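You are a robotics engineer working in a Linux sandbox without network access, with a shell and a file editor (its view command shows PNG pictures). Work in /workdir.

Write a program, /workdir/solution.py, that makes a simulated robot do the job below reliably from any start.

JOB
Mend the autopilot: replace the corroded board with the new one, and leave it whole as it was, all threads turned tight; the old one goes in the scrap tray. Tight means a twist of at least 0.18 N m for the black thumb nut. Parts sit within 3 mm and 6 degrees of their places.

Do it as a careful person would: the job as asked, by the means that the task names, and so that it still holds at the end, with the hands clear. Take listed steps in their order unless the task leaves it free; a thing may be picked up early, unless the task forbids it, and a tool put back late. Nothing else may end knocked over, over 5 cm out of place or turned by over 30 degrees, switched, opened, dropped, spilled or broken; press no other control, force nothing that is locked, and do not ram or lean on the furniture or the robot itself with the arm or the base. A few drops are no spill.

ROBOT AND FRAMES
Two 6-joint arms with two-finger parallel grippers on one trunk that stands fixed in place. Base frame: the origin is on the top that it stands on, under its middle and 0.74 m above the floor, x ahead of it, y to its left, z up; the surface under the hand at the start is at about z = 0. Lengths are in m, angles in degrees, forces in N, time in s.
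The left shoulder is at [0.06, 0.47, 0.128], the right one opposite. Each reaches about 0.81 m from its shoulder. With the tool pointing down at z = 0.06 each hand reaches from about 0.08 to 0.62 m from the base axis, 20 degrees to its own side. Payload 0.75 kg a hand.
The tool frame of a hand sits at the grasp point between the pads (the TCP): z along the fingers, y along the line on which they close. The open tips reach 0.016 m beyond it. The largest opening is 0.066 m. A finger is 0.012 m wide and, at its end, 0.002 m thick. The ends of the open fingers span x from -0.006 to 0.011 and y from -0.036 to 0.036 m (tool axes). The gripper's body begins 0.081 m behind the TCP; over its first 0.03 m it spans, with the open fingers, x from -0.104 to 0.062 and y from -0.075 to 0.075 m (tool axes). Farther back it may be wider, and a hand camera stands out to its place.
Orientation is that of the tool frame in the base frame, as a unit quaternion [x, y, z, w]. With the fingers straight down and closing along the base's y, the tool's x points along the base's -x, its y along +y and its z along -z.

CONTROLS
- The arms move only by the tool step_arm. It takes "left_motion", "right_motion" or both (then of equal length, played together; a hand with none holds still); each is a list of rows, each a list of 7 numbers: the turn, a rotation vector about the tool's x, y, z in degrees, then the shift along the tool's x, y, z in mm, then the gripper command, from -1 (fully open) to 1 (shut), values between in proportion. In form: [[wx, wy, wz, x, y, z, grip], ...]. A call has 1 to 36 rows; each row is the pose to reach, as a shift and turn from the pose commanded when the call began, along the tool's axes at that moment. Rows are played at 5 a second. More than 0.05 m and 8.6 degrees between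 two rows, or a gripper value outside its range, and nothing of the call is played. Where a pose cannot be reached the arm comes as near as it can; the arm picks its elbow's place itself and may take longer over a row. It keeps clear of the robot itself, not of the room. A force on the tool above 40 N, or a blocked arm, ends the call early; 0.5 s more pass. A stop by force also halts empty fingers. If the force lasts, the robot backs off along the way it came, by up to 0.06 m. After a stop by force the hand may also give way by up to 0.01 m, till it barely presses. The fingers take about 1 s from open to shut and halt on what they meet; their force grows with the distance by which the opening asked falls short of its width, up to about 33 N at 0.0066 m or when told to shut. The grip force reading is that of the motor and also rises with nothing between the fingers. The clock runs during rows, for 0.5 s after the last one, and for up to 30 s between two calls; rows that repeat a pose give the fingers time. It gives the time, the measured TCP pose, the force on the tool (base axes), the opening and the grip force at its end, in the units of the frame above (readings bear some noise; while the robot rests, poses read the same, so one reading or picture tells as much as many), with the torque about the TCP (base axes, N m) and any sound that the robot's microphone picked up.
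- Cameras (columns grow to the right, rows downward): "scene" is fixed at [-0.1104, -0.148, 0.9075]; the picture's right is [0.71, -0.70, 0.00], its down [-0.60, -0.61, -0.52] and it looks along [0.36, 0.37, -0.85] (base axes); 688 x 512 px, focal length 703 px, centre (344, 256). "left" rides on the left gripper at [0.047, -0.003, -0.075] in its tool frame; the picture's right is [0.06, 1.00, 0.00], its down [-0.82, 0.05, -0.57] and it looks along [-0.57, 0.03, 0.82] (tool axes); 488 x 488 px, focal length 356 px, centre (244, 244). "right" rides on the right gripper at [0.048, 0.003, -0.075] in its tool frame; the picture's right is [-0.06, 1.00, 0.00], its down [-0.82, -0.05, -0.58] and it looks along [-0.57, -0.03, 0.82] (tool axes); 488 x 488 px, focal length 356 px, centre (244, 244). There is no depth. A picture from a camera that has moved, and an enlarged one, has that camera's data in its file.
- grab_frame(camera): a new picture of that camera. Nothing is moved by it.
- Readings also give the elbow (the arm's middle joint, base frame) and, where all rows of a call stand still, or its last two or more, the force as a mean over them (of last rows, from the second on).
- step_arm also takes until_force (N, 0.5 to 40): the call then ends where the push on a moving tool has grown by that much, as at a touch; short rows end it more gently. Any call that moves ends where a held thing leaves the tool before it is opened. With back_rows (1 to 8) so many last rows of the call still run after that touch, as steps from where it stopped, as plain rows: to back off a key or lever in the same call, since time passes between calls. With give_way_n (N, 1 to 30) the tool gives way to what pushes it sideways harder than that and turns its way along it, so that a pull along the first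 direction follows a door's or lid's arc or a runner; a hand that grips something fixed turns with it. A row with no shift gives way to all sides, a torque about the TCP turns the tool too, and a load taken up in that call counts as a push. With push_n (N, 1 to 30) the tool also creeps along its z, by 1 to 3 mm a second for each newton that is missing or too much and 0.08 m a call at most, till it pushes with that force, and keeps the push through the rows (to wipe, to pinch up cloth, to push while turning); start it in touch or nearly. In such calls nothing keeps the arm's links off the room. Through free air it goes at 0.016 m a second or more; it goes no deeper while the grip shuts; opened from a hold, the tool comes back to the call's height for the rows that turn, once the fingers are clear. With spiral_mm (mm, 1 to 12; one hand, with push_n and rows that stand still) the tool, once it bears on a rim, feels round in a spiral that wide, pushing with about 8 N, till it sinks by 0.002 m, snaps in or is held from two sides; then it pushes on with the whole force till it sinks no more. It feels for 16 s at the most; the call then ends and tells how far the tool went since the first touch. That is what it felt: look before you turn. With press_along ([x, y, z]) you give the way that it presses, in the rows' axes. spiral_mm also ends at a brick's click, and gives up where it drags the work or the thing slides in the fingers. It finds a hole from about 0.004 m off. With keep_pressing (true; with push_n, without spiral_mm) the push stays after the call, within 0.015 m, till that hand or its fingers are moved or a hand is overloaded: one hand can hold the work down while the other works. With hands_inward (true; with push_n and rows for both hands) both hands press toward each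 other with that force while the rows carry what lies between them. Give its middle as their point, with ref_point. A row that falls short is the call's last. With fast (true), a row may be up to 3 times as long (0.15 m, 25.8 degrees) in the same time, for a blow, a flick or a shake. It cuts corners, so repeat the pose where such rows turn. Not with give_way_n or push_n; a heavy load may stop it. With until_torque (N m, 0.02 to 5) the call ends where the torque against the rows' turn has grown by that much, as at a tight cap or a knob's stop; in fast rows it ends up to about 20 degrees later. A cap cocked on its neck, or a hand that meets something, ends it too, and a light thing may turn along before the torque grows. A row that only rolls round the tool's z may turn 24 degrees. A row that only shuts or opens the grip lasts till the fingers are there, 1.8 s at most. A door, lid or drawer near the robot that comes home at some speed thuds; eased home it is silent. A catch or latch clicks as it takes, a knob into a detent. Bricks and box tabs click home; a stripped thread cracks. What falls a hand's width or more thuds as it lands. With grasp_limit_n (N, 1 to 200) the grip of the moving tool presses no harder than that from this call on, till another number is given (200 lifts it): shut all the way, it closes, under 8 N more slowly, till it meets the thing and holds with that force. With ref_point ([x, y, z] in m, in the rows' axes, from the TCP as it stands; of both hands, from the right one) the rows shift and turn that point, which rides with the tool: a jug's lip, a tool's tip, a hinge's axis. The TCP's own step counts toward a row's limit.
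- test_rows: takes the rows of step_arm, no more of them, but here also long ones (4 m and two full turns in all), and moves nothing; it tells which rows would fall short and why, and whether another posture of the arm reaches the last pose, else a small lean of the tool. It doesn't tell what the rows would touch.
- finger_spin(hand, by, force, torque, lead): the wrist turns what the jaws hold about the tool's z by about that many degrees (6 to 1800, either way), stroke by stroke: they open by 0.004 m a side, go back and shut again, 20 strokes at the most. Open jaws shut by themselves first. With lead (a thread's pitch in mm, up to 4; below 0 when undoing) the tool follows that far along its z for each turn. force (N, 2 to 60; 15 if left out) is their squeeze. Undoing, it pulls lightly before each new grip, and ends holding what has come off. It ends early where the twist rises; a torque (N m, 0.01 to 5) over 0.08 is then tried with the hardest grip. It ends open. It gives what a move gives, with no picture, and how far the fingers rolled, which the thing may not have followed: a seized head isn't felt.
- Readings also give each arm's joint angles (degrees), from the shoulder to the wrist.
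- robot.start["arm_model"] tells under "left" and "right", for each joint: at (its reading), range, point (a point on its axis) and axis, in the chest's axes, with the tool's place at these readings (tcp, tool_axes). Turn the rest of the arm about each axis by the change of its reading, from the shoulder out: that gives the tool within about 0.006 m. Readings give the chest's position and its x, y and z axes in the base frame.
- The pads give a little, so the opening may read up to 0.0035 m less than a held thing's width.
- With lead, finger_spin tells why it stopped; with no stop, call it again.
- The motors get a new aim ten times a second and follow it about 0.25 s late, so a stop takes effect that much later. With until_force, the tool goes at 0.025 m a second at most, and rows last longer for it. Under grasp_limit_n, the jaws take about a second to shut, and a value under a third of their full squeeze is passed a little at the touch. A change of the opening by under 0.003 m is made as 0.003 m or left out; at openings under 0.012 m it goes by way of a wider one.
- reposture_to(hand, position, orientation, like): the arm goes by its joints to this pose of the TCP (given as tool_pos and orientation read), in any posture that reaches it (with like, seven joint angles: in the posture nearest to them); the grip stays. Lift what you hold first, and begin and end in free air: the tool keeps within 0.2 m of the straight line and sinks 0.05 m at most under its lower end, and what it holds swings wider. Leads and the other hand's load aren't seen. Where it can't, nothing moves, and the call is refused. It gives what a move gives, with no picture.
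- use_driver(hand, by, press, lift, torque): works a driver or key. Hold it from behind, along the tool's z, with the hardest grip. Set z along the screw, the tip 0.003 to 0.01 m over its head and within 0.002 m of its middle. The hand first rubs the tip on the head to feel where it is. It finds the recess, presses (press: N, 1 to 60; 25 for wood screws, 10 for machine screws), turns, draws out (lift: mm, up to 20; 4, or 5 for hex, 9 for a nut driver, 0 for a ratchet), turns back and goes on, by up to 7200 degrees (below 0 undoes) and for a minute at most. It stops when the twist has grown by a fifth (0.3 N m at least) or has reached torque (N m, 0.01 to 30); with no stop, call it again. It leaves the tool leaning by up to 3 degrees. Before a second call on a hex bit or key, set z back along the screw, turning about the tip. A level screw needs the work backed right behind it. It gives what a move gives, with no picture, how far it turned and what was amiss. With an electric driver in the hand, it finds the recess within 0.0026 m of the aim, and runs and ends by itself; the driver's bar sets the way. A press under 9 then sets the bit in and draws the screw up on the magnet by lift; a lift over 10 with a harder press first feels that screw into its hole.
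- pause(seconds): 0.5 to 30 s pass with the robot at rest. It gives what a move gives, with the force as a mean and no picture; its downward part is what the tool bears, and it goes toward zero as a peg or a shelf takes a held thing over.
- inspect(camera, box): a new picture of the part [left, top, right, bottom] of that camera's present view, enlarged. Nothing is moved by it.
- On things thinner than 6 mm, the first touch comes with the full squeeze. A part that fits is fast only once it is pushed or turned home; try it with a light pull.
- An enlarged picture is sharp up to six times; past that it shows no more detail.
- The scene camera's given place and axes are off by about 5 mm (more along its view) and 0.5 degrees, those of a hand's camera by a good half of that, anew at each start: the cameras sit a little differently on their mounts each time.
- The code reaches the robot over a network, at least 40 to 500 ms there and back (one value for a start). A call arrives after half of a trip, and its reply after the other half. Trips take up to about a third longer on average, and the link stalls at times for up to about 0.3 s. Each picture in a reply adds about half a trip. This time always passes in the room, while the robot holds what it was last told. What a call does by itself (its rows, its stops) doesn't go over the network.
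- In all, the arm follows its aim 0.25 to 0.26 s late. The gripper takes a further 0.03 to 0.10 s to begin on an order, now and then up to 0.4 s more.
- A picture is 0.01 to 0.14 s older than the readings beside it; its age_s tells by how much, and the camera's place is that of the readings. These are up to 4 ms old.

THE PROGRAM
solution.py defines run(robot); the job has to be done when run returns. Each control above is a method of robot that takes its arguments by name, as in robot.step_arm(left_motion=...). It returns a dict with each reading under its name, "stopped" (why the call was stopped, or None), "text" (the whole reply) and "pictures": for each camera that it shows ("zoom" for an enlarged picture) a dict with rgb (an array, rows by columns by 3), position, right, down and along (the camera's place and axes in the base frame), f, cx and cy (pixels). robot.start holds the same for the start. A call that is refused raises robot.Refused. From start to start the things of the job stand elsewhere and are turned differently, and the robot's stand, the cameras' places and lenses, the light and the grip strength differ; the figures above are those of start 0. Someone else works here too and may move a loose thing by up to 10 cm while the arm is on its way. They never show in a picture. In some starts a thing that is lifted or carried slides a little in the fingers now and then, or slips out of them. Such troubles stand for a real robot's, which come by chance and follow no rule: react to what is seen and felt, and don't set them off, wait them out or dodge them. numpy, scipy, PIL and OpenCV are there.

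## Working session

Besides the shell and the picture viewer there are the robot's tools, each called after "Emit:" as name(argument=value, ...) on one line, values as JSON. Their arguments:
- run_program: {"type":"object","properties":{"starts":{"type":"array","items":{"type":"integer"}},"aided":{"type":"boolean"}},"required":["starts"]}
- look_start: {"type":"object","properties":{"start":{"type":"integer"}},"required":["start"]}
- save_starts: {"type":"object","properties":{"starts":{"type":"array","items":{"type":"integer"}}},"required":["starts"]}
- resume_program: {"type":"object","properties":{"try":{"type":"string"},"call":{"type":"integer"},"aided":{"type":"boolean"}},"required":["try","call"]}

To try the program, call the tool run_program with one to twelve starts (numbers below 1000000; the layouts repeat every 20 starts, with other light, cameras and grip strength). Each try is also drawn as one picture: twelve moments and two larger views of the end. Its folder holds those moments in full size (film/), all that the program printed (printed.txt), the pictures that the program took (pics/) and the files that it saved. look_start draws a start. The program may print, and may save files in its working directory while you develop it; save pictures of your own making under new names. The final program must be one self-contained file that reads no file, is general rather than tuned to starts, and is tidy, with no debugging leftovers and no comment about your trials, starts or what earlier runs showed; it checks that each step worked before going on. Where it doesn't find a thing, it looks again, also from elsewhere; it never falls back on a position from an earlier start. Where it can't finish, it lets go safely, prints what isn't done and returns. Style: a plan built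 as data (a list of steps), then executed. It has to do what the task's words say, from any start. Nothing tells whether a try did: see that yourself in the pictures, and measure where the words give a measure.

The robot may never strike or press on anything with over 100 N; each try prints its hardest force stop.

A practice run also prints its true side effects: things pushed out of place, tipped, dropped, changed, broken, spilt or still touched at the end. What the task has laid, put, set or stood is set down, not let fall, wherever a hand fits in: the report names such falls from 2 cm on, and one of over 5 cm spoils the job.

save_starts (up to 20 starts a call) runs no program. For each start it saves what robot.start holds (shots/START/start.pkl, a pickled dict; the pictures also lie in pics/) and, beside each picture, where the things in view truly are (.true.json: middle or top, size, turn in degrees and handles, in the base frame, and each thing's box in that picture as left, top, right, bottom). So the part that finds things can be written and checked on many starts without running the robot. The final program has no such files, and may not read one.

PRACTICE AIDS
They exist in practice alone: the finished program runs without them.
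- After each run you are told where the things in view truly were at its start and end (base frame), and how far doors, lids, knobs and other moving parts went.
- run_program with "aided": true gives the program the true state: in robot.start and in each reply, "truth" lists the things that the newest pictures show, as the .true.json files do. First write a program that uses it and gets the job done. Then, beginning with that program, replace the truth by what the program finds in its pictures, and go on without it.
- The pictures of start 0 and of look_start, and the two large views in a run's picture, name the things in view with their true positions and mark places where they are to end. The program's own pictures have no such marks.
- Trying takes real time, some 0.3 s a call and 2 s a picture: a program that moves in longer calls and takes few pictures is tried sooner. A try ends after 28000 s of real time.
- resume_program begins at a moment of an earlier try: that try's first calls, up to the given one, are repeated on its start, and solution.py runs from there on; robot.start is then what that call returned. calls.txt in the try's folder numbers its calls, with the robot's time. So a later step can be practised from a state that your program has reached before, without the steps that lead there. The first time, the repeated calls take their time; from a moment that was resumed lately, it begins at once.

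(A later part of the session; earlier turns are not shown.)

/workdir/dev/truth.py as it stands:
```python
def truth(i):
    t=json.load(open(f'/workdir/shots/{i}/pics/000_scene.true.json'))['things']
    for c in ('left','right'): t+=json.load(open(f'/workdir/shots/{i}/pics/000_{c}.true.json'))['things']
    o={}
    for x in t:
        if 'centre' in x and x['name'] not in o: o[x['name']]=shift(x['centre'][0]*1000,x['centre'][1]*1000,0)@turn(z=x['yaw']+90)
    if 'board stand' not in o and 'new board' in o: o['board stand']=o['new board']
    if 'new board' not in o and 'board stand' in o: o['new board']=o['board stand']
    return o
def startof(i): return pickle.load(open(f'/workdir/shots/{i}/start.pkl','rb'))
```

```bash
cd /workdir; cat src/g_*.py
```

```text
# ---------------------------------------------------------------- the things on the bench

SHOVE = 180.0


class Grasps:
    """Ways to hold a thing: tool poses in its frame and their costs, its widths, and the opening to come with."""

    def __init__(self, width, opening, tips, yaws, leans, along=(0,), best=0.0, middle=3.7):
        yaw, lean, along = grid(yaws, leans, along).T
        axes = turn(z=yaw) @ DOWN @ turn(y=lean)
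        lowest = apply(axes, [(-1.25, 0, 16), (8.7, 0, 16)])[..., 2].min(axis=-1)
        pad = apply(axes, (middle, 0, 10))
        self.poses = shift(-pad[:, 0], along - pad[:, 1], tips - lowest) @ axes
        self.costs = 0.6 * ((lean - best) / 40) ** 2 + np.abs(along) / 10
        self.widths, self.opening = [width], opening

    def add(self, other, frames):
        """Adds other grasps, once in each of the frames."""
        self.poses = np.concatenate([self.poses, *(T @ other.poses for T in frames)])
        self.costs = np.concatenate([self.costs, *[other.costs] * len(frames)])
        self.widths += other.widths


class Thing:
    """Something on the bench: it lies by itself, is on another thing, or is in a hand.

    period is the turn after which it looks the same. seat is its place in the autopilot, and
    hovers are the heights over the seat at which the hand pauses to look; the first is clear of it.
    fast tells whether it is screwed on. rests are the ways in which it may stand on the table between two grasps.
    """

    def __init__(self, name, shape, period=360, grasps=None, seat=None, hovers=(), mass=0.0, needed=True):
        self.name, self.shape, self.period, self.grasps = name, shape, period, grasps
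        self.seat, self.hovers, self.mass, self.needed = seat, hovers, mass, needed
        self.fast = self.threaded
        self.rests = self.stances = turn(z=[-120, 0, 120] if self.threaded else [-45, 0, 45, 90])
        self.put(None)

    def put(self, local, on=None, spread=3.0):
        """Notes its pose, in the frame of what it is on, and by how many mm that may be off."""
        self.local, self.on, self.spread = local, on, spread
        self.lost = self.slipped = False

    def lose(self, T, slipped=False):
        """Notes that it has to be looked for, starting from T."""
        slipped = slipped or self.tumbled
        self.put(flatten(T), spread=15.0)
        self.lost, self.slipped = True, slipped

    def backed_off(self, tool, distance):
        """The tool drawn back from it: upward, or along the fingers if it has tumbled."""
        return tool @ shift(z=-distance) if self.tumbled else shift(z=distance) @ tool

    @property
    def tumbled(self):
        return self.on is None and self.local is not None and not near(self.local, flatten(self.local), 1, 1)

    @property
    def threaded(self):
        return self.period < 90

    @property
    def root(self):
        return self.on or self

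    @property
    def pose(self):
        if self.on is None:
            return self.local
        return None if self.on.pose is None else self.on.pose @ self.local


def make_things():
    leans = np.arange(-40, 41, 10)
    cover = Grasps(13.5, 40, 92, (90, 270), leans)
    walls = shift([0, 0, 45.5, -45.5], [92.5, -92.5, 0, 0]) @ turn(z=[0, 0, 90, 90]) @ DOWN
    cover.add(Grasps(3, 40, -18, (0, 180), (-45, -22, 0, 22, 45)), walls)
    bar = Grasps(16, 28, 2.5, (90, 270), leans, along=(0, -55, 55, -75, 75))
    nut = Grasps(26.5, 42, 3.5, range(0, 360, 30), (0, -20, 20, -40, 40), middle=0)
    board = Grasps(12, 36, 51, (0, 180), np.arange(-60, 61, 7.5), best=-12)
    things = [Thing("autopilot", autopilot_shape()), Thing("leaflet", leaflet_shape(), needed=False),
              Thing("tray", tray_shape(), 90), Thing("stand", stand_shape(), 180),
              Thing("cover", cover_shape(), 180, cover, shift(z=16), (112,), 0.27),
              Thing("bar", bar_shape(), 180, bar, shift(z=86.7), (55, 31))]
    for name, y in zip(("left nut", "right nut"), STUDS):
        things.append(Thing(name, nut_shape(), 10, nut, shift(0, y, 104), (42, 21)))
    for name, y in zip(("new board", "old board", "second board", "third board"), (SLOTS[0], *SLOTS)):
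        things.append(Thing(name, board_shape(), 180, board, shift(0, y, 20), (80, 22)))
    things = {thing.name: thing for thing in things}
    on_end = turn(z=np.arange(0, 360, 45))[:, None] @ shift(z=94) @ turn(x=[90, -90]) @ shift(z=-44)
    things["cover"].rests = np.concatenate([things["cover"].stances, *on_end])
    return things


class Bench:
    """What is known of where the things are, and how pictures keep that up to date."""

    def __init__(self):
        self.things = make_things()
        self.autopilot = self["autopilot"]
        for thing in self.things.values():
            if thing.seat is not None:
                thing.put(thing.seat, self.autopilot)
        self["new board"].put(ON_STAND, self["stand"])

    def __getitem__(self, name):
        return self.things[name]

    def placed(self):
        return [thing for thing in self.things.values() if thing.pose is not None]

    def loose(self):
        return [thing for thing in self.placed() if thing.on is None and thing is not self.autopilot]

    def whole(self, root):
        """The shape of a thing with all that is on it."""
        shape = Shape().join(root.shape, np.eye(4))
        shape.probes = root.shape.probes
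        for other in self.things.values():
            if other.on is root:
                shape.join(other.shape, other.local)
        return shape

    def scene(self, root):
        """The other things, which may hide it."""
        return [(thing.shape, thing.pose) for thing in self.placed() if thing.root is not root and not thing.lost]

    def boxes(self, without=None):
        return TABLE_AND_ROBOT + [(thing.pose @ middle, half) for thing in self.placed() if thing is not without
                                  for middle, half in thing.shape.boxes]

    def take_bearings(self, view, arm):
        """Corrects the arm's true pose by the autopilot, if enough of that is in view."""
        T, shape, scene = self.autopilot.pose, self.whole(self.autopilot), self.scene(self.autopilot)
        if view.contour(shape, T, scene)[2].sum() < 50:
            return False
        fit = locate(view, shape, T, arm.blur(T), scene)
        if fit.support < 0.45 or fit.count < 50:
            return False
        arm.correct(view, fit, T, np.zeros((6, 6)))
        return True

    def _fit_part(self, view, thing, T, spread):
        scene = [(other.shape, other.pose) for other in self.placed() if other is not thing and not other.lost]
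        return locate(view, thing.shape, T, doubt(spread, 3.0), scene)

    def check_seat(self, view, thing):
        """Sees that a part sits in its place in the autopilot."""
        fit = self._fit_part(view, thing, thing.pose, 3.0)
        if fit.quality < 0.3:
            raise Mishap(f"the {thing.name} isn't seen in its place")
        if fit.quality > 0.5 and not near(fit.pose, thing.pose, 6, 6):
            thing.put(inv(self.autopilot.pose) @ fit.pose, self.autopilot)
            raise Mishap(f"the {thing.name} doesn't sit right")

    def fallen_back(self, view, thing):
        """Looks in and round its seat, or on its stand, for a part that has slipped out of the fingers."""
        homes = [(thing.seat, self.autopilot)]
        if thing is self["new board"]:
            homes.append((ON_STAND, self["stand"]))
        colour, probes = next(iter(thing.shape.probes.items()))
        for local, on in homes:
            for height, spread in ((4, (3, 3, 6)), (22, (3, 3, 6)), (4, (12, 16, 3))):
                T = shift(z=height) @ on.pose @ local
                if view.sees(apply(T, thing.shape.frame)).mean() > 0.7:
                    fit = self._fit_part(view, thing, T, spread)
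                    coloured = np.mean(view.evidence(colour, apply(fit.pose, probes)) > 0)
                    if fit.quality > 0.55 and fit.count > 20 and coloured > 0.3 and near(fit.pose, T, 80, 15):
                        thing.put(inv(on.pose) @ fit.pose, on)
                        return True
        return False

    def find_fallen(self, view, cover, patches, rng):
        """Adds a view to those of the fallen cover. It counts as found once they show which way up it is."""
        view.mask([(TRUNK, np.eye(4)), *((thing.shape, thing.pose) for thing in self.loose() if thing is not cover)])
        patch = Patch(view, "blue", rng)
        if patch.area < 2500:
            return False
        patches.append(patch)
        views = [patch.view for patch in sorted(patches, key=lambda patch: -patch.area)[:4]]
        (middle, half), scene = cover.shape.boxes[0], [(TRUNK, np.eye(4)), *self.scene(cover)]
        T = anneal(patches, half, rng) @ inv(middle)
        cover.lose(T @ middle, slipped=True)
        for reaches in ((12, 7, 4, 2.5), (7, 4, 2.5)):
            starts = T @ middle @ turn(y=[0, 90, 180, 270]) @ inv(middle)
            fits = [[refine(view, cover.shape, start, start, doubt(6, 6, start[:3, :3] @ middle[:3, 3]), scene, reaches)
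                     for view in views] for start in starts]
            surplus = np.array([sum(fit.surplus for fit in row) for row in fits])
            fit = max(fits[surplus.argmax()], key=lambda fit: fit.surplus)
            T = fit.pose
        second, best = np.sort(surplus)[-2:]
        if len(views) < 2 or fit.quality < 0.65 or best < max(second + 40, 150):
            return False
        cover.put(flatten(T) if near(T, flatten(T), 8, 5) else T, spread=4.0)
        return True

    def _candidates(self, view, thing, reach):
        """Upright poses that the colours in view suggest, within reach of where the thing last was."""
        places = grid(np.arange(-40, 760, 7), np.arange(-580, 581, 7), [0])
        if thing.pose is not None:
            places = places[norm(places[:, :2] - thing.pose[:2, 3], axis=1) < reach]
        yaws = np.arange(-50, 51, 5.0) if thing.period == 360 else np.arange(0, thing.period, 10.0)
        found = scan(view, thing.shape, turn(z=yaws), places[view.sees(places, border=-80)])
        others = [other.pose for other in self.placed() if other.root is not thing and not other.lost]
        return [T for T in found if not any(near(T, other, 22) for other in others)]

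    def find(self, view, arm, thing, reach=SHOVE):
        """Looks for a thing that lies by itself. Both its edges and its colours have to bear it out."""
        shape, scene, best, merit = self.whole(thing), self.scene(thing), None, 0.63 if thing.slipped else 0.55
        view.mask(scene)
        starts = [] if thing.tumbled else [(T, 6.0, 0.0) for T in self._candidates(view, thing, reach)]
        if thing.pose is not None:
            elsewhere = [start for start in starts if not near(start[0], thing.pose, thing.spread + 3, 8)]
            starts = [(thing.pose, thing.spread, 0.05), *elsewhere]
        for T, spread, bonus in starts:
            blur = arm.blur(T) if arm else doubt(5, 0.4, view.pose[:3, 3] - T[:3, 3])
            own = doubt(spread, 3.0) if thing.tumbled else sliding(spread, min(spread, 4))
            fit = locate(view, shape, T, own + blur, scene)
            agreement = view.agreement(shape, fit.pose)
            worth = fit.quality + 0.2 * agreement + bonus
            if fit.count > 10 and (agreement > 0.2 or fit.quality > 0.7) and worth > merit:
                best, merit = fit, worth
                if bonus and fit.quality > 0.65:
                    break
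        if best:
            self._accept(view, arm, thing, best)
        return bool(best)

    def _accept(self, view, arm, thing, fit):
        if thing.tumbled:
            return thing.put(fit.pose)
        if arm and fit.quality > 0.5:
            arm.correct(view, fit, flatten(fit.pose), sliding(50, 30))
        way = fit.pose[:3, 3] - view.pose[:3, 3]
        T = flatten(pose(-way * fit.pose[2, 3] / min(way[2], -100)) @ fit.pose)
        turns = np.round(yaw_of((np.eye(4) if thing.pose is None else thing.pose) @ inv(T)) / thing.period)
        thing.put(nudge(T, np.r_[0, 0, 0, 0, 0, turns * thing.period]), spread=2.0 if arm else 10.0)

    def refresh(self, view):
        """Follows up the things that the scene camera no longer shows in their places."""
        for thing in self.loose():
            view.mask(self.scene(thing))
            if view.agreement(thing.shape, thing.pose) < -0.2:
                before, spread = thing.pose, thing.spread
                if self.find(view, None, thing) and near(before, thing.pose, 20, 15):
                    thing.put(before, spread=spread)
```

```bash
cd /workdir; sed -n 1,290p src/h_*.py
```

```text
# ---------------------------------------------------------------- the job

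TRIES = 8
FULL_ROLL = 160.0
TIGHT = 0.28
TABLE_HOVER = 45.0
STAND_OFF = shift(z=-90)


class Places:
    """Poses at which a thing may be set down, in the frame of what it goes on, and their costs."""

    def __init__(self, on, poses, costs=0.0):
        self.on, self.poses = on, poses.reshape(-1, 4, 4)
        self.costs = np.broadcast_to(costs, poses.shape[:-2]).ravel()

    @property
    def frame(self):
        return self.on.pose if self.on else np.eye(4)


def lettering(view, T):
    """The white print on the handle of a board at T, seen from straight above."""
    points = grid(np.arange(-22, 22.1, 0.4), np.arange(-5.2, 5.3, 0.4), [66])
    pixels = view.project(apply(T, points)).astype(np.float32).reshape(-1, 27, 2)
    return cv2.remap(view.tone.min(axis=2), pixels[..., 0], pixels[..., 1], cv2.INTER_LINEAR)


class Job:
    def __init__(self, robot):
        self.robot, self.bench = robot, Bench()
        self.autopilot = self.bench.autopilot
        self.arms = [Arm(robot, "left"), Arm(robot, "right")]
        self.first_view = View(robot.start["pictures"]["scene"])
        self.print_on_old, self.searches = None, 0

    # ---- getting about

    def other(self, arm):
        return self.arms[arm is self.arms[0]]

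    def obstacles(self, arm):
        other = self.other(arm)
        centres, radii = other.body(other.pose, other.q, other.opening)
        hand = box((centres - radii[:, None])[:-3].min(axis=0), (centres + radii[:, None])[:-3].max(axis=0))
        return self.bench.boxes() + [hand]

    def park(self, arm):
        """Takes the hand high up to its own side, looking toward the middle."""
        side = np.sign(arm.chain.shoulder[1])
        goal = shift(270, 410 * side, 290) @ turn(z=-90 * side) @ DOWN
        if not near(arm.pose, goal, 40, 20):
            arm.travel(goal, self.obstacles(arm))

    def go(self, arm, goal):
        self.park(self.other(arm))
        if not near(arm.pose, goal, 6, 3):
            arm.travel(goal, self.obstacles(arm))

    def rise(self, arm, height):
        arm.glide(arm.chain.within_reach(shift(z=height) @ arm.pose, 590))

    # ---- looking

    def overview(self):
        return View(self.robot.grab_frame(camera="scene")["pictures"]["scene"], self.first_view.white)

    def lookouts(self, thing):
        """Arms and poses from which to look, and how far from the thing's last place: near it first, then all over."""
        close = [] if thing.pose is None else [thing.pose[:2, 3]] * 3
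        wide = [*grid([150, 420], [-130, 130]), *grid([300], [-400, 400]), *grid([520], [-330, 330])]
        for k, aim in enumerate(close + wide):
            arm = min(self.arms, key=lambda arm: norm(arm.chain.shoulder[:2] - aim))
            x, y = aim - arm.chain.shoulder[:2]
            heading = np.degrees(np.arctan2(y, x)) + ((0, 65, -65)[(k + self.searches) % 3] if k < len(close) else 0)
            goal = arm.chain.within_reach(shift(*aim) @ turn(z=heading) @ shift(x=-70, z=290) @ DOWN)
            q = arm.joints_for(goal)
            if np.isfinite(arm.chain.strain(q)) and arm.room(goal, q, self.bench.boxes(), WIDE_OPEN) > 0.5:
                yield arm, goal, SHOVE if k < len(close) else np.inf

    def views(self, thing):
        """Pictures in which to look for a thing: from the hands' cameras and at last from the scene camera."""
        lookouts = list(self.lookouts(thing))
        self.searches += 1
        for arm, goal, reach in lookouts:
            self.go(arm, goal)
            if not arm.load:
                arm.fingers_to(WIDE_OPEN)
            view = arm.look()
            if self.autopilot.pose is not None and thing is not self.autopilot:
                self.bench.take_bearings(view, arm)
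            yield view, arm, reach
        self.withdraw()
        yield self.overview(), None, np.inf

    def seek(self, thing):
        if thing.slipped and thing is self.bench["cover"]:
            return self.seek_fallen(thing)
        return any(thing.slipped and self.bench.fallen_back(view, thing) or self.bench.find(view, arm, thing, reach)
                   for view, arm, reach in self.views(thing))

    def seek_fallen(self, cover):
        """The cover may have landed any way up. Closes in on it wherever some of it shows."""
        patches, rng = [], np.random.default_rng(0)
        for _ in range(4):
            aim = cover.pose
            for view, _, _ in self.views(cover):
                if self.bench.fallen_back(view, cover) or self.bench.find_fallen(view, cover, patches, rng):
                    return True
                if not near(aim, cover.pose, 60):
                    break
        return False

    def sight(self, arm, root):
        """Learns from a picture how the hand stands to a thing."""
        view, before = arm.look(), root.pose
        if root is self.autopilot:
            if not self.bench.take_bearings(view, arm) and not arm.load:
                self.withdraw()
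                self.bench.take_bearings(arm.look(), arm)
                raise Mishap("the autopilot can't be made out")
        elif not self.bench.find(view, arm, root) or not near(before, root.pose, 35, 20):
            root.lose(before)
            raise Mishap(f"the {root.name} isn't where it was")
        return view

    # ---- choosing arm, grasp and place

    def hovers(self, thing, on):
        return thing.hovers if on is self.autopilot else (TABLE_HOVER,)

    def effort(self, arm, thing, tools, on):
        """The cost of holding the thing with the tool at these poses, of lifting it, and of the way to it."""
        poses = shift(z=[[5], [self.hovers(thing, on)[0]]]) @ tools
        poses = np.concatenate([poses, arm.chain.within_reach(tools[None] @ STAND_OFF)])
        q = arm.joints_for(poses, 1)
        strain = arm.chain.strain(q)
        cost, ok = np.full(len(tools), np.inf), np.isfinite(strain).all(axis=0)
        room = arm.room(poses[:, ok], q[:, ok], self.bench.boxes(thing), thing.grasps.opening)
        costs = strain[:, ok] + 4 * np.maximum(1 - room, 0) ** 2
        cost[ok] = np.where(room.min(axis=0) < 0.25, np.inf, costs[:2].sum(axis=0))
        if on is self.autopilot:
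            cost += np.sum((self.autopilot.pose - tools)[..., :2, 3] * tools[..., :2, 0], axis=-1) / 100
            cost[thing.threaded & (tools[..., 2, 2] > -0.99)] = np.inf
        return cost

    def place_costs(self, arm, thing, grasp, places):
        return self.effort(arm, thing, places.frame @ places.poses @ grasp, places.on) + places.costs

    def choose(self, thing, places):
        """The arm and the grasp with which the thing is best taken to one of the places, if there are any."""
        grasps, choices = thing.grasps, []
        for arm in self.arms:
            costs = grasps.costs + self.effort(arm, thing, thing.pose @ grasps.poses, thing.on)
            for k in np.argsort(costs)[:np.isfinite(costs).sum()]:
                if costs[k] < min((choice[0] for choice in choices), default=np.inf):
                    choices.append((costs[k] + self.place_costs(arm, thing, grasps.poses[k], places).min(), arm, k))
        cost, arm, k = min(choices, key=lambda choice: choice[0], default=(np.inf, None, 0))
        return (arm, grasps.poses[k]) if np.isfinite(cost) else None

    def spots(self, thing, any_rest=False):
        """Free places on the table, the nearer to the autopilot the better."""
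        rests = thing.rests if any_rest else thing.stances
        poses = pose(grid(np.arange(100, 481, 30), np.arange(-450, 451, 30), [0]))[:, None] @ rests
        free = distances(apply(poses, thing.shape.frame), self.bench.boxes(thing)[1:]).min(axis=-1)
        wanted = 100 if thing.shape.frame[:, 2].max() > 80 else 70
        away = norm(gap(self.autopilot.pose, poses)[..., :2], axis=-1)
        costs = 8 * np.maximum(1 - free / wanted, 0) ** 2 + away / 400
        keep = (free > 25) & (costs < costs.min() + (3.0 if any_rest else 1.5))
        return Places(None, poses[keep], (costs + norm(rotvec(rests), axis=-1) / 450)[keep])

    def stopovers(self, thing, places):
        """Free places on the table from which the thing can be taken on to one of the places."""
        spots = self.spots(thing, any_rest=True)
        onward = np.full(len(spots.poses), np.inf)
        for arm in self.arms:
            for grasp, cost in zip(thing.grasps.poses, thing.grasps.costs):
                cost += self.place_costs(arm, thing, grasp, places).min()
                if np.isfinite(cost):
                    onward = np.minimum(onward, cost + self.effort(arm, thing, spots.poses @ grasp, None))
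        best = np.argsort(spots.costs + onward)
        best = np.r_[best[:150], best[150:np.isfinite(onward).sum():7]]
        return Places(None, spots.poses[best], (spots.costs + onward)[best])

    def seats(self, thing):
        return Places(self.autopilot, thing.seat @ turn(z=np.arange(0, 360, 30) if thing.threaded else 0))

    def in_tray(self):
        x, y, yaw = grid([-18, 0, 18], [-18, 0, 18], np.arange(0, 360, 15)).T
        return Places(self.bench["tray"], shift(x, y, TRAY_FLOOR) @ turn(z=yaw), np.hypot(x, y) / 40)

    # ---- taking and setting down

    def survey_for(self, thing, places):
        """Brings the hand that is to move the thing to where it sees all of it."""
        choice = self.choose(thing, places) or self.choose(thing, self.stopovers(thing, places))
        if not choice:
            raise Mishap(f"neither arm has the room and the reach to move the {thing.name}")
        arm, grasp = choice
        self.go(arm, arm.chain.within_reach(thing.pose @ grasp @ STAND_OFF))
        arm.fingers_to(WIDE_OPEN)
        return arm, grasp, self.sight(arm, thing.root)

    def approach(self, thing, places):
        """Brings the fingers, by sight, to just over the thing."""
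        arm, grasp, _ = self.survey_for(thing, places)
        arm.fingers_to(thing.grasps.opening)
        arm.glide(thing.backed_off(thing.pose @ grasp, 27))
        self.sight(arm, thing.root)
        return arm, grasp

    def descend(self, arm, thing, grasp):
        goal = thing.pose @ grasp
        if not near(arm.pose, thing.backed_off(goal, 27), 6, 4):
            arm.glide(thing.backed_off(goal, 27), pace=8)
        arm.glide(goal, pace=8)
        arm.settle(goal, within=1.2)

    def grip(self, arm, thing):
        arm.fingers_to(0)
        if all(abs(arm.opening - width) > 3.5 for width in thing.grasps.widths):
            raise Mishap(f"the fingers missed the {thing.name}")

    def lift(self, arm, thing, grasp):
        """Takes the gripped thing up; the pads have lined it up with the hand but for sliding and swinging."""
        off = inv(arm.pose) @ thing.pose @ grasp
        arm.carry(thing, shift(off[0, 3], 0, off[2, 3]) @ turn(y=rotvec(off)[1]) @ inv(grasp))
        hovers = thing.hovers if thing.tumbled else self.hovers(thing, thing.on)
        goal = shift(z=hovers[0]) @ thing.pose @ inv(arm.hold)
        thing.put(None)
        arm.glide(goal, pace=9)

    def holder(self, thing):
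        return next((arm for arm in self.arms if arm.load is thing), None)

    def take(self, thing, places):
        """Takes the thing in a grasp that suits one of the places; if need be, it is set down in between."""
        for _ in range(3):
            arm = self.holder(thing)
            if not arm:
                arm, grasp = self.approach(thing, places)
                self.descend(arm, thing, grasp)
                self.grip(arm, thing)
                self.lift(arm, thing, grasp)
            if np.isfinite(self.place_costs(arm, thing, inv(arm.hold), places).min()):
                return arm
            self.set_down(arm, self.stopovers(thing, places))
        raise Mishap(f"no grasp of the {thing.name} suits its place")

    def bring(self, arm, places):
        """Carries the load to just over the best of the places, by sight. Returns that place."""
        costs = self.place_costs(arm, arm.load, inv(arm.hold), places)
        if np.isinf(costs.min()):
            raise Mishap(f"the {arm.load.name} can't be brought to its place in this grasp")
        local = places.poses[costs.argmin()]
        for k, height in enumerate(self.hovers(arm.load, places.on)):
            goal = shift(z=height) @ places.frame @ local @ inv(arm.hold)
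            arm.glide(goal, pace=9) if k else self.go(arm, goal)
            self.sight(arm, places.on or self.autopilot)
        return local

    def seat(self, arm, T, height, allowed, easing=0.0):
        """Lowers the load from that height to T; where it sits up more than allowed, tries a little to each side."""
        for k, aside in enumerate(((0, 0), (0, 0), (-1.3, 0), (1.3, 0), (0, -1.2), (0, 1.2), (-2.6, 0), (2.6, 0))):
            offset = pose(turn(z=yaw_of(arm.pose @ DOWN))[:3, :2] @ aside)
            if k:
                arm.glide(shift(z=height + 8) @ offset @ T @ inv(arm.hold), pace=9)
                self.bench.take_bearings(arm.look(), arm)
            goal = offset @ T @ inv(arm.hold)
            arm.settle(shift(z=height) @ goal, within=max(allowed - 4, 0.6))
            if arm.lower(goal) < allowed + k * easing:
                return
        raise Mishap(f"the {arm.load.name} won't go down into its place")

    def let_go(self, arm, local, on):
        thing = arm.load
        arm.press(0)
        arm.carry(None)
        thing.put(local, on)
        self.draw_back(arm, thing)

    def draw_back(self, arm, thing):
        """Opens the hand, lifts it off the thing and sees that this has stayed in its place."""
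        arm.fingers_to(thing.grasps.opening)
        arm.glide(arm.chain.within_reach(thing.backed_off(arm.pose, 60), 590))
        arm.fingers_to(WIDE_OPEN)
        view = self.sight(arm, thing.root)
        if thing.on is self.autopilot:
```

```bash
cd /workdir; sed -n 291,540p src/h_*.py
```

```text
            self.bench.check_seat(view, thing)

    def set_down(self, arm, places):
        local = self.bring(arm, places)
        allowed, easing = (2.5, 0.0) if places.on is self.autopilot else (8.0, 5.0)
        self.seat(arm, places.frame @ local, self.hovers(arm.load, places.on)[-1], allowed, easing)
        self.let_go(arm, local, places.on)

    # ---- threads

    def regrip(self, arm, nut, roll, place):
        """Lets go of the nut, rolls back, draws the tool toward the place and grips again."""
        arm.fingers_to(38)
        arm.roll_to(roll, np.clip(0.6 * (place - arm.pose[:3, 3]), -2, 2) + 0.15 * UP * np.sign(roll))
        self.grip(arm, nut)

    def comes_off(self, arm):
        """Whether the gripped nut follows a light pull."""
        start = arm.pose
        arm.glide(shift(z=7) @ start, free=False)
        if arm.pose[2, 3] > start[2, 3] + 3:
            return True
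        arm.press(0)
        return False

    def come_down_rolled(self, arm, nut, grasp, roll):
        """Grips the nut on its stud with the last joint at that angle. Returns the grasp."""
        arm.roll_to(roll)
        grasp = grasp @ turn(z=yaw_of(inv(nut.pose @ grasp) @ arm.pose))
        self.descend(arm, nut, grasp)
        arm.press(0)
        self.grip(arm, nut)
        return grasp

    def tighten(self, arm, nut):
        """Turns the nut down in strokes till the twist rises, then on in small steps till it is tight."""
        idle = [0.1]
        for _ in range(16):
            nut.put(shift(z=max(nut.local[2, 3] - nut.seat[2, 3] - 0.9, 0)) @ nut.seat, self.autopilot)
            self.regrip(arm, nut, -FULL_ROLL, apply(nut.pose, nut.grasps.poses[0, :3, 3]))
            if not arm.roll_to(FULL_ROLL, -0.9 * UP, until_torque=0.1) and arm.twist < np.median(idle) + 0.1:
                idle.append(arm.twist)
                continue
            self.regrip(arm, nut, -FULL_ROLL, apply(nut.pose, nut.grasps.poses[0, :3, 3]))
            twists = []
            while len(twists) < 2 or (twists[-1] > 0.1 and len(twists) < 14):
                arm.roll_to(arm.roll + 8)
                twists.append(arm.twist - np.median(idle))
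                if len(twists) > 1 and min(twists[-2:]) > TIGHT - 0.03 or twists[-1] > TIGHT + 0.08:
                    return
        raise Mishap(f"the {nut.name} doesn't get tight")

    # ---- the steps of the plan

    def survey(self, *things):
        for thing in things:
            self.bench.find(self.first_view, None, thing)
        self.withdraw()
        view = self.overview()
        for thing in things:
            if not self.bench.find(view, None, thing) and thing.pose is None and not self.seek(thing) and thing.needed:
                raise Stuck(f"the {thing.name} is nowhere to be seen")
        for arm in self.arms:
            self.withdraw()
            self.bench.take_bearings(arm.look(), arm)

    def unscrew(self, nut):
        if not nut.fast:
            return
        arm, grasp = self.approach(nut, self.spots(nut))
        self.come_down_rolled(arm, nut, grasp, FULL_ROLL)
        for _ in range(16):
            arm.roll_to(-FULL_ROLL, 0.9 * UP)
            nut.put(shift(z=min(nut.local[2, 3] - nut.seat[2, 3] + 0.9, 6)) @ nut.seat, self.autopilot)
            hold = inv(arm.pose) @ nut.pose
            if nut.local[2, 3] > nut.seat[2, 3] + 5 and self.comes_off(arm):
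                break
            self.regrip(arm, nut, FULL_ROLL, apply(nut.pose, grasp[:3, 3]))
        else:
            raise Mishap(f"the {nut.name} doesn't come off")
        nut.put(inv(self.autopilot.pose) @ arm.pose @ hold, self.autopilot)
        nut.fast = False
        self.lift(arm, nut, grasp @ turn(z=yaw_of(inv(nut.pose @ grasp) @ arm.pose)))

    def lay_aside(self, thing):
        if thing.on is self.autopilot or thing.tumbled or self.holder(thing):
            self.set_down(self.take(thing, self.spots(thing)), self.spots(thing))

    def pick_out(self, old, *others):
        """The board to be replaced is the one of the new board's colour."""
        _, _, view = self.survey_for(old, self.spots(old))
        handle = grid(range(-30, 31, 3), [-4, 0, 4], [66])
        green = [view.evidence("green", apply(board.pose, handle)).mean() for board in (old, *others)]
        if max(green) < 0.25:
            raise Mishap("no board matches the new one")
        if np.argmax(green):
            found = others[np.argmax(green) - 1]
            old.seat, found.seat = found.seat, old.seat
            for board in (old, found):
                board.put(board.seat, self.autopilot)
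        self.bench["new board"].seat = old.seat
        self.print_on_old = lettering(view, old.pose)

    def scrap(self, board, tray):
        if board.on is not tray:
            self.set_down(self.take(board, self.in_tray()), self.in_tray())
        inside = grid(range(-56, 57, 4), range(-56, 57, 4), [20])
        for view, arm, reach in self.views(tray):
            found = self.bench.find(view, arm, tray, reach)
            if found and np.sum(view.evidence("green", apply(tray.pose, inside)) > 0) > 8:
                return
        raise Stuck(f"the {board.name} isn't seen in the tray")

    def tell_ends(self, board):
        """The board is keyed: its lettering has to read the same way as the old one's did."""
        _, _, view = self.survey_for(board, self.seats(board))
        pattern = self.print_on_old[8:-8, 3:-3]
        prints = [lettering(view, board.pose @ turn(z=yaw)) for yaw in (0, 180)]
        match = [cv2.matchTemplate(seen, pattern, cv2.TM_CCOEFF_NORMED).max() for seen in prints]
        if match[1] > match[0]:
            board.root.put(board.root.pose @ turn(z=180))

    def plug_in(self, board):
        arm = self.take(board, self.seats(board))
        local = self.bring(arm, self.seats(board))
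        self.seat(arm, self.autopilot.pose @ local, 14, allowed=4.0)
        for newtons in (14, 20, 26, 31, 35):
            arm.press(newtons)
            if "snap" in arm.heard or "click" in arm.heard:
                return self.let_go(arm, local, self.autopilot)
        raise Mishap(f"the {board.name} doesn't snap in")

    def put_back(self, thing):
        self.set_down(self.take(thing, self.seats(thing)), self.seats(thing))

    def screw_on(self, nut):
        if nut.fast:
            arm, grasp = self.approach(nut, self.seats(nut))
            self.come_down_rolled(arm, nut, grasp, -FULL_ROLL)
        else:
            arm = self.take(nut, self.seats(nut))
            self.bring(arm, self.seats(nut))
            arm.roll_to(-FULL_ROLL)
            T = self.autopilot.pose @ shift(z=6) @ nut.seat
            self.seat(arm, T @ turn(z=yaw_of(inv(T) @ arm.pose @ arm.hold)), nut.hovers[-1] - 6, allowed=4.5)
            arm.press(5)
            arm.roll_to(FULL_ROLL, until_torque=0.15)
            if self.comes_off(arm):
                raise Mishap(f"the {nut.name} hasn't caught its thread")
            arm.carry(None)
            nut.put(shift(z=5) @ nut.seat, self.autopilot)
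            nut.fast = True
        self.tighten(arm, nut)
        nut.put(nut.seat, self.autopilot)
        self.draw_back(arm, nut)

    def withdraw(self):
        for arm in self.arms:
            self.park(arm)

    # ---- when something goes wrong

    def put_away(self, arm):
        """Sets the load down where it is safe: the new board on its stand, else on the table."""
        thing, places = arm.load, Places(self.bench["stand"], ON_STAND @ turn(z=[0]))
        if thing is not self.bench["new board"] or np.isinf(self.place_costs(arm, thing, inv(arm.hold), places).min()):
            places = self.spots(thing, any_rest=True)
        self.set_down(arm, places)

    def recover(self, empty):
        """Brings the hands into free air, finds what has gone astray, and empties the hands if asked to."""
        for arm in self.arms:
            if arm.load:
                self.rise(arm, max(arm.load.seat[2, 3] + arm.load.hovers[0] - (arm.pose @ arm.hold)[2, 3], 0))
            elif arm.pose[2, 3] < 180:
                arm.press(0)
                arm.fingers_to(max(arm.opening, 40))
                self.rise(arm, 60)
        for thing in self.bench.loose():
            if thing.lost and not self.seek(thing):
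                raise Stuck(f"the {thing.name} is nowhere to be seen")
        for arm in self.arms:
            if arm.load and empty:
                self.put_away(arm)

    def perform(self, action, names):
        for attempt in range(TRIES):
            try:
                if attempt:
                    self.recover(empty=attempt % 2 == 0)
                elif not any(arm.load for arm in self.arms) and self.bench.loose():
                    self.bench.refresh(self.overview())
                return action(self, *(self.bench[name] for name in names))
            except Mishap as mishap:
                print(f"  {mishap}")
        raise Stuck(f"{TRIES} tries have failed")

    def let_down(self):
        """Lowers what a hand still holds straight down till it is borne, and lets go of it there."""
        for arm in self.arms:
            if arm.load:
                goal = shift(z=-apply(arm.pose @ arm.hold, arm.load.shape.frame)[:, 2].min()) @ arm.pose
                arm.glide(shift(z=90) @ goal)
                arm.lower(goal, depths=(5, 20, 40))
                arm.press(0)
                arm.carry(None)
                arm.fingers_to(WIDE_OPEN)
                self.rise(arm, 100)

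    def give_up(self):
        for action in (lambda: self.recover(empty=True), self.withdraw, self.let_down, self.withdraw):
            try:
                action()
            except (Mishap, Stuck) as trouble:
                print(f"  {trouble}")


PLAN = [
    ("find the things", Job.survey, ["autopilot", "leaflet", "tray", "stand"]),
    ("undo the left nut", Job.unscrew, ["left nut"]),
    ("lay the left nut aside", Job.lay_aside, ["left nut"]),
    ("undo the right nut", Job.unscrew, ["right nut"]),
    ("lay the right nut aside", Job.lay_aside, ["right nut"]),
    ("lift off the cover", Job.lay_aside, ["cover"]),
    ("lift off the bar", Job.lay_aside, ["bar"]),
    ("pick out the corroded board", Job.pick_out, ["old board", "second board", "third board"]),
    ("put the corroded board in the tray", Job.scrap, ["old board", "tray"]),
    ("see which way round the new board stands", Job.tell_ends, ["new board"]),
    ("plug in the new board", Job.plug_in, ["new board"]),
    ("put the bar back", Job.put_back, ["bar"]),
    ("put the cover back", Job.put_back, ["cover"]),
    ("screw the right nut on tight", Job.screw_on, ["right nut"]),
    ("screw the left nut on tight", Job.screw_on, ["left nut"]),
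    ("take the hands clear", Job.withdraw, []),
]


def run(robot):
    job = Job(robot)
    for number, (words, action, names) in enumerate(PLAN):
        print(words)
        try:
            job.perform(action, names)
        except Stuck as trouble:
            job.give_up()
            print(f"Stopped: {trouble}. Not done: " + "; ".join(step[0] for step in PLAN[number:]))
            return
    print("The autopilot is mended.")
```

```bash
cd /workdir; cat dev/lib.py | head -80; cat dev/trace.py; ls runs/040_start2 | head -30
```

```text
import sys,os,pickle,json,glob,time
_src=''.join(open(f).read() for f in sorted(glob.glob('/workdir/src/[a-z]_*.py')))
open('/tmp/_all.py','w').write(_src)
exec(compile(_src,'/tmp/_all.py','exec'))
from PIL import Image
np.set_printoptions(precision=2,suppress=True,linewidth=200)
def loadlog(run): return pickle.load(open(glob.glob(f'/workdir/runs/{run}*/log.pkl')[0],'rb'))
exec(open('/workdir/dev/truth.py').read())
def draw(v,scene,S=2,gain=1.0):
    im=cv2.resize(np.clip(v.tone*float(gain),0,255).astype(np.uint8),None,fx=S,fy=S,interpolation=cv2.INTER_CUBIC)
    for i,(s,T) in enumerate(scene):
        p,n,w=v.contour(s,T,[x for j,x in enumerate(scene) if j!=i],spacing=4)
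        for u,ww in zip(v.project(apply(T,p)),w):
            cv2.circle(im,tuple(np.round(((u+.5)*S-.5)*16).astype(int)),int(6*S),(255,255,0) if ww>=1 else (255,0,255),-1,cv2.LINE_AA,4)
    return im
def tile(ims,out='/tmp/m.png',cols=2):
    h=max(i.shape[0] for i in ims);w=max(i.shape[1] for i in ims)
    W=np.zeros((h*((len(ims)+cols-1)//cols),w*cols,3),np.uint8)
    for k,i in enumerate(ims): W[h*(k//cols):h*(k//cols)+i.shape[0],w*(k%cols):w*(k%cols)+i.shape[1]]=i
    Image.fromarray(W).save(out)
class Replay:
    class Refused(Exception): pass
    def __init__(s,L,i=1): s.L=L;s.i=i;s.start=L[0][2];s.last=L[0][2]
    def __getattr__(s,n):
        def f(**k):
            m,k0,r=s.L[s.i];assert m==n,(m,n,s.i);s.i+=1;return r
        return f
class OnePic:
    def __init__(s,run,n):
        d=glob.glob(f'/workdir/runs/{run}*')[0]
        calls=[int(l.split()[0]) for l in open(d+'/calls.txt') if 'grab_frame' in l]
        files=[f for f in sorted(glob.glob(d+'/pics/*.png'),key=lambda f:int(os.path.basename(f).split('_')[0])) if not os.path.basename(f).startswith('000')]
        own=looks(run);f=files[own.index(n)+len(files)-len(calls)] if len(files)>=len(calls) else files[own.index(n)]
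        s.cam=f[:-4].split('_')[-1];s.pic=json.load(open(f[:-4]+'.json'));s.pic['rgb']=np.array(Image.open(f).convert('RGB'));s.dir=d
    def grab_frame(s,camera): assert camera==s.cam;return {'pictures':{camera:s.pic}}
def at(run,n):
    """job state just before picture n of the run"""
    R=OnePic(run,n)
    class U(pickle.Unpickler):
        def persistent_load(s,i): return R if i=='R' else globals()[i]
    _,job,off=U(open(f'{R.dir}/ck_look{n}.pkl','rb')).load()
    job.off=off;job.cam=R.cam
    job.arm=dict(zip(('left','right'),job.arms)).get(job.cam)
    for t in job.bench.things.values():
        f=_FRESH[t.name];t.shape=f.shape;t.grasps=f.grasps
    return job
_FRESH=make_things()
def looks(run): return sorted(int(os.path.basename(f)[7:-4]) for f in glob.glob(f'/workdir/runs/{run}*/ck_look*.pkl'))
def viewof(job): return job.arm.look() if job.arm else job.overview()
_LOGS={}
def at2(run,n):
    """like at(), pictures from log.pkl"""
    if run not in _LOGS: _LOGS.clear();_LOGS[run]=loadlog(run)
    L=_LOGS[run];d=glob.glob(f'/workdir/runs/{run}*')[0]
    class R:
        def grab_frame(s,camera): return L[n][2]
    class U(pickle.Unpickler):
        def persistent_load(s,i): return R() if i=='R' else globals()[i]
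    _,job,off=U(open(f'{d}/ck_look{n}.pkl','rb')).load()
    job.off=off;job.cam=L[n][1]['camera'];job.truth=L[n][2].get('truth',[])
    job.arm=dict(zip(('left','right'),job.arms)).get(job.cam)
    for t in job.bench.things.values():
        f=_FRESH[t.name];t.shape=f.shape;t.grasps=f.grasps
        for k,v in f.__dict__.items(): t.__dict__.setdefault(k,v)
    return job


import pickle, time, glob
LOG=[];OFFSET=[0]
np.set_printoptions(precision=1,suppress=True,linewidth=200)
class Rec:
    def __init__(s,robot):
        s.r=robot; s.start=robot.start; s.Refused=robot.Refused; s.last=s.seen=s.start; LOG.append(('start',{},s.start))
    def __getattr__(s,n):
        def f(**k):
            t=time.time();r=getattr(s.r,n)(**k);r['wall']=time.time()-t
            LOG.append((n,k,r))
            if 'left_tool_pos' in r:
                s.last=r
                ex=[l[:110] for l in r['text'].split('\n') if l.startswith(('heard','stopped'))]
                if ex: say('    !',ex)
            if r.get('truth'): s.seen=r
            return r
        return f
import builtins
def say(*a):
    with open('trace.txt','a') as f: builtins.print(f'[{len(LOG)-1+OFFSET[0]}]',*a,file=f)
def print(*a):
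    say('PRINT',*a);builtins.print(f'[{len(LOG)-1+OFFSET[0]}]',*a)
TN={'cover':'cover','bar':'bar','nut':'nut','stand':'stand','tray':'tray','leaflet':'leaflet','new board':'new','old board':'corroded','autopilot':'cover'}
OFF=[np.zeros(3)]
def tru(name,T):
    key=next((v for k,v in TN.items() if k in name),'?');r=next((r for n,k,r in LOG[::-1] if r.get('truth')),None)
    c=[(np.array(t['centre'])*1000+OFF[0],t) for t in (r['truth'] if r else []) if key in t['name'] and 'centre' in t]
    if not c: return ''
    p,t=min(c,key=lambda x:norm(x[0][:2]-T[:2,3]));h={'cover':54,'bar':6,'nut':8,'new':33,'corroded':33,'stand':7.5,'tray':17.5}.get(key,0)
    return f"err {apply(T,(0,0,h))-p} yaw {(yaw_of(T)-t['yaw']-90+90)%180-90:.0f} tilt {t['tilt']}"
def patch(cls,name):
    def deco(f):
        old=getattr(cls,name);setattr(cls,name,lambda *a,**k:f(old,*a,**k))
    return deco
FITS=[];_locate=locate
def locate(*a,**k):
    f=_locate(*a,**k);FITS.append(f);return f
def fs(fits): return ' '.join(f'{f.support:.2f},{f.balance:.2f}/{f.count:.0f}' for f in fits)
@patch(Bench,'take_bearings')
def _(old,s,view,arm,*a,**k):
    p=arm.pose;n=len(FITS);ok=old(s,view,arm,*a,**k);say('  bearings',arm.hand,ok,fs(FITS[n:]),gap(p,arm.pose),'at',arm.pose[:3,3]);return ok
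@patch(Bench,'find')
def _(old,s,view,arm,thing,*a,**k):
    p=thing.pose;n=len(FITS);ok=old(s,view,arm,thing,*a,**k);T=thing.pose
    if ok and thing.name=='autopilot':
        c=[t for t in LOG[0][2].get('truth',[]) if 'cover' in t['name'] and 'centre' in t]
        if c: OFF[0]=(T[:3,3]-np.array(c[0]['centre'])*1000)*(1,1,0)
    say('  find',thing.name,arm.hand if arm else 'scene',ok,fs(FITS[n:]),*([f'agr {view.agreement(thing.shape,T):.2f}',T[:3,3],round(yaw_of(T)),'moved',gap(p,T)[[0,1,5]] if p is not None else '',tru(thing.name,T)] if ok else []));return ok
@patch(Arm,'_measure_hold')
def _(old,s,view):
    h=s.hold;n=len(FITS);old(s,view);say('  hold',s.load.name,fs(FITS[n:]),gap(h,s.hold),tru(s.load.name,s.pose@s.hold))
@patch(Arm,'lower')
def _(old,s,goal,*a,**k):
    m=gap(goal,s.pose);h=old(s,goal,*a,**k);say('  lower from',m,'to',gap(goal,s.pose),'push',s.robot.last[s.hand+'_ft_force'][2]);return h
@patch(Arm,'press')
def _(old,s,n,*a,**k):
    p=s.pose;r=old(s,n,*a,**k)
    if n: say('  press',n,s.robot.last[s.hand+'_ft_force'],gap(p,s.pose))
    return r
@patch(Arm,'roll_to')
def _(old,s,roll,*a,**k):
    r=old(s,roll,*a,**k)
    if s.grip==1: say(f'  roll {s.roll:.0f} twist {s.twist:.2f} op {s.opening:.1f}',s.pose[:3,3])
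    return r
@patch(Job,'comes_off')
def _(old,s,arm):
    p=arm.pose;n=len(LOG);r=old(s,arm);q=LOG[n][2]
    say('  pull',r,'rise',np.array(q[arm.hand+'_tool_pos'])*1000-np.array(next(x[2] for x in LOG[n-1::-1] if 'left_tool_pos' in x[2])[arm.hand+'_tool_pos'])*1000,'force',q[arm.hand+'_ft_force']);return r
@patch(Job,'choose')
def _(old,s,thing,places):
    r=old(s,thing,places)
    if not r: say('  choose',thing.name,'NONE');return r
    arm,g=r;say('  choose',thing.name,arm.hand,'lean',round(np.degrees(np.arcsin(g[0,2]*g[1,1]-g[1,2]*g[0,1]))),'yaw',round(yaw_of(thing.pose@g@DOWN)),*([g[:3,3],(thing.pose@g)[:3,2]] if thing.tumbled else []));return arm,g
@patch(Job,'lift')
def _(old,s,arm,thing,grasp,*a,**k):
    say('  lift',thing.name,'miss',gap(thing.pose@grasp,arm.pose),'op',round(arm.opening,1))
    COUNT[thing.name]=COUNT.get(thing.name,0)+1
    rng=np.random.default_rng(int(abs(arm.pose[0,3])*1000))
    if SLIP and rng.random()<SLIP and COUNT[thing.name]<4:
        g=Arm.glide
        def glide(self,goal,**k):
            Arm.glide=g;h=rng.uniform(8,22);say('FORCED slip',thing.name,round(h));g(self,shift(z=h)@self.pose,pace=9)
            self._read(self.robot.step_arm(**{self.hand+'_motion':[[0]*6+[1-2*(self.opening+6)/66]]}))
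            self.grip=1-2*self.opening/66;g(self,shift(z=25)@self.pose);self.fingers_to(0)
        Arm.glide=glide
    return old(s,arm,thing,grasp,*a,**k)
COUNT={};SLIP=0
@patch(Bench,'fallen_back')
def _(old,s,view,thing):
    n=len(FITS);ok=old(s,view,thing);say('  fallen back',thing.name,ok,fs(FITS[n:]),*([thing.on.name,thing.local[:3,3],rotvec(thing.local),tru(thing.name,thing.pose)] if ok else []));return ok
@patch(Bench,'check_seat')
def _(old,s,view,thing):
    n=len(FITS);p=thing.pose
    try: return old(s,view,thing)
    finally: say('  seat',thing.name,fs(FITS[n:]),gap(p,FITS[-1].pose),tru(thing.name,p))
FORCE=set()
@patch(Job,'take')
def _(old,s,thing,places):
    if thing.name in FORCE and places.on is s.autopilot and not s.holder(thing):
        FORCE.discard(thing.name);g=thing.grasps;keep=g.costs.copy();rng=np.random.default_rng(int(abs(thing.pose[0,3])*1000))
        if thing.threaded: g.costs=keep+np.where(np.abs(g.poses[:,2,2]+np.cos(np.radians(rng.choice([20,40]))))<0.01,0,50)
        if thing.name=='bar': g.costs=keep+np.where(np.abs(g.poses[:,1,3])>30,0,50)
        say('FORCED relay',thing.name)
        try: arm=old(s,thing,places if thing.name=='bar' else s.stopovers(thing,places))
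        finally: g.costs=keep
        if thing.name=='new board': s.set_down(arm,s.stopovers(thing,places))
    return old(s,thing,places)
DROP={}
@patch(Arm,'travel')
def _(old,s,goal,boxes):
    if s.load and DROP.get(s.load.name):
        DROP[s.load.name]-=1
        if not DROP[s.load.name]:
            rng=np.random.default_rng(int(abs(s.pose[0,3])*1000)+SEED);k=int(rng.integers(*ROWS));step=Arm._step;name=s.load.name
            def drop(self,rows,**o):
                Arm._step=step;rows=np.array(rows,float)[:k+3];rows[k:,6]=1-2*30/66
                self._read(self.robot.step_arm(**{self.hand+'_motion':rows.tolist()}));self._forget();self.grip=rows[-1,6]
                self.robot.pause(seconds=1.5);r=self.robot.grab_frame(camera='scene')
                say('FORCED drop',name,'row',k,'at',self.pose[:3,3],*[(t['name'],t.get('centre'),t.get('yaw'),t.get('tilt')) for t in r.get('truth',[]) if name in t['name']])
                self.fingers_to(0)
            Arm._step=drop
    return old(s,goal,boxes)
SEED=0;ROWS=(1,9)
JOB=[None]
@patch(Arm,'look')
def _(old,s):
    if SAVE: checkpoint(f'look{len(LOG)}',JOB[0])
    return old(s)
@patch(Job,'overview')
def _(old,s):
    if SAVE: checkpoint(f'look{len(LOG)}',JOB[0])
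    return old(s)
def checkpoint(name,state):
    class P(pickle.Pickler):
        def persistent_id(s,o):
            if isinstance(o,Rec): return 'R'
            if isinstance(o,type) and globals().get(o.__name__) is o and o.__module__==__name__: return o.__name__
        def reducer_override(s,o):
            if not isinstance(o,(type,Rec)) and type(o).__module__==__name__ and hasattr(o,'__dict__') and globals().get(type(o).__name__) is type(o):
                return (object.__new__,(type(o),),{k:v for k,v in o.__dict__.items() if k not in('edge_maps','colours','tone','logs','maps','frame')})
            return NotImplemented
    with open(f'ck_{name}.pkl','wb') as f: P(f).dump((len(LOG)-1+OFFSET[0],state,OFF[0]))
def restore(run,name,R):
    class U(pickle.Unpickler):
        def persistent_load(s,i): return R if i=='R' else globals()[i]
    OFFSET[0],state,OFF[0]=U(open(glob.glob(f'/workdir/runs/{run}*/ck_{name}.pkl')[0],'rb')).load()
    return state
RESUME=None;UNTIL=99;SAVE=True;ONLY=()
def run(robot):
    R=Rec(robot);t0=time.time()
    try:
        job=restore(*RESUME,R) if RESUME else Job(R)
        JOB[0]=job
        for number,(words,action,names) in enumerate(PLAN):
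            if RESUME and number<RESUME[1] or number>UNTIL or ONLY and number not in ONLY: continue
            if SAVE: checkpoint(number,job)
            say('STEP',number,words,'t',R.last['time'],'wall',round(time.time()-t0))
            try: job.perform(action,names)
            except Stuck as trouble:
                job.give_up();print('STOPPED',trouble);return
        say('DONE',R.last['time'],'wall',round(time.time()-t0))
    finally:
        if SAVE: pickle.dump(LOG,open('log.pkl','wb'))
@patch(Bench,'find_fallen')
def _(old,s,view,cover,patches,rng):
    ok=old(s,view,cover,patches,rng);T=cover.pose
    say('  fallen',ok,[int(p.area) for p in patches],T[:3,3],'up',T[:3,2],tru('cover',T) if ok else '');return ok
@patch(Job,'set_down')
def _(old,s,arm,places):
    say('  set down',arm.load.name,arm.hand,len(places.poses));return old(s,arm,places)
@patch(Job,'bring')
def _(old,s,arm,places):
    T=old(s,arm,places)
    if places.on is None: say('  brought to',T[:3,3],'up',T[:3,2],'tool z',arm.pose[:3,2],'q',arm.q)
    return T
ALT=None
@patch(Job,'__init__')
def _(old,s,robot):
    old(s,robot)
    if ALT: DROP.update(ALT[int(abs(robot.start['left_tool_pos'][0])*1e4)%len(ALT)])
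calls.txt
ck_0.pkl
ck_1.pkl
ck_11.pkl
ck_2.pkl
ck_3.pkl
ck_4.pkl
ck_5.pkl
ck_6.pkl
ck_look100.pkl
ck_look101.pkl
ck_look104.pkl
ck_look107.pkl
ck_look11.pkl
ck_look114.pkl
ck_look120.pkl
ck_look121.pkl
ck_look124.pkl
ck_look127.pkl
ck_look132.pkl
ck_look138.pkl
ck_look139.pkl
ck_look141.pkl
ck_look144.pkl
ck_look161.pkl
ck_look3.pkl
ck_look4.pkl
ck_look46.pkl
ck_look5.pkl
ck_look52.pkl
```

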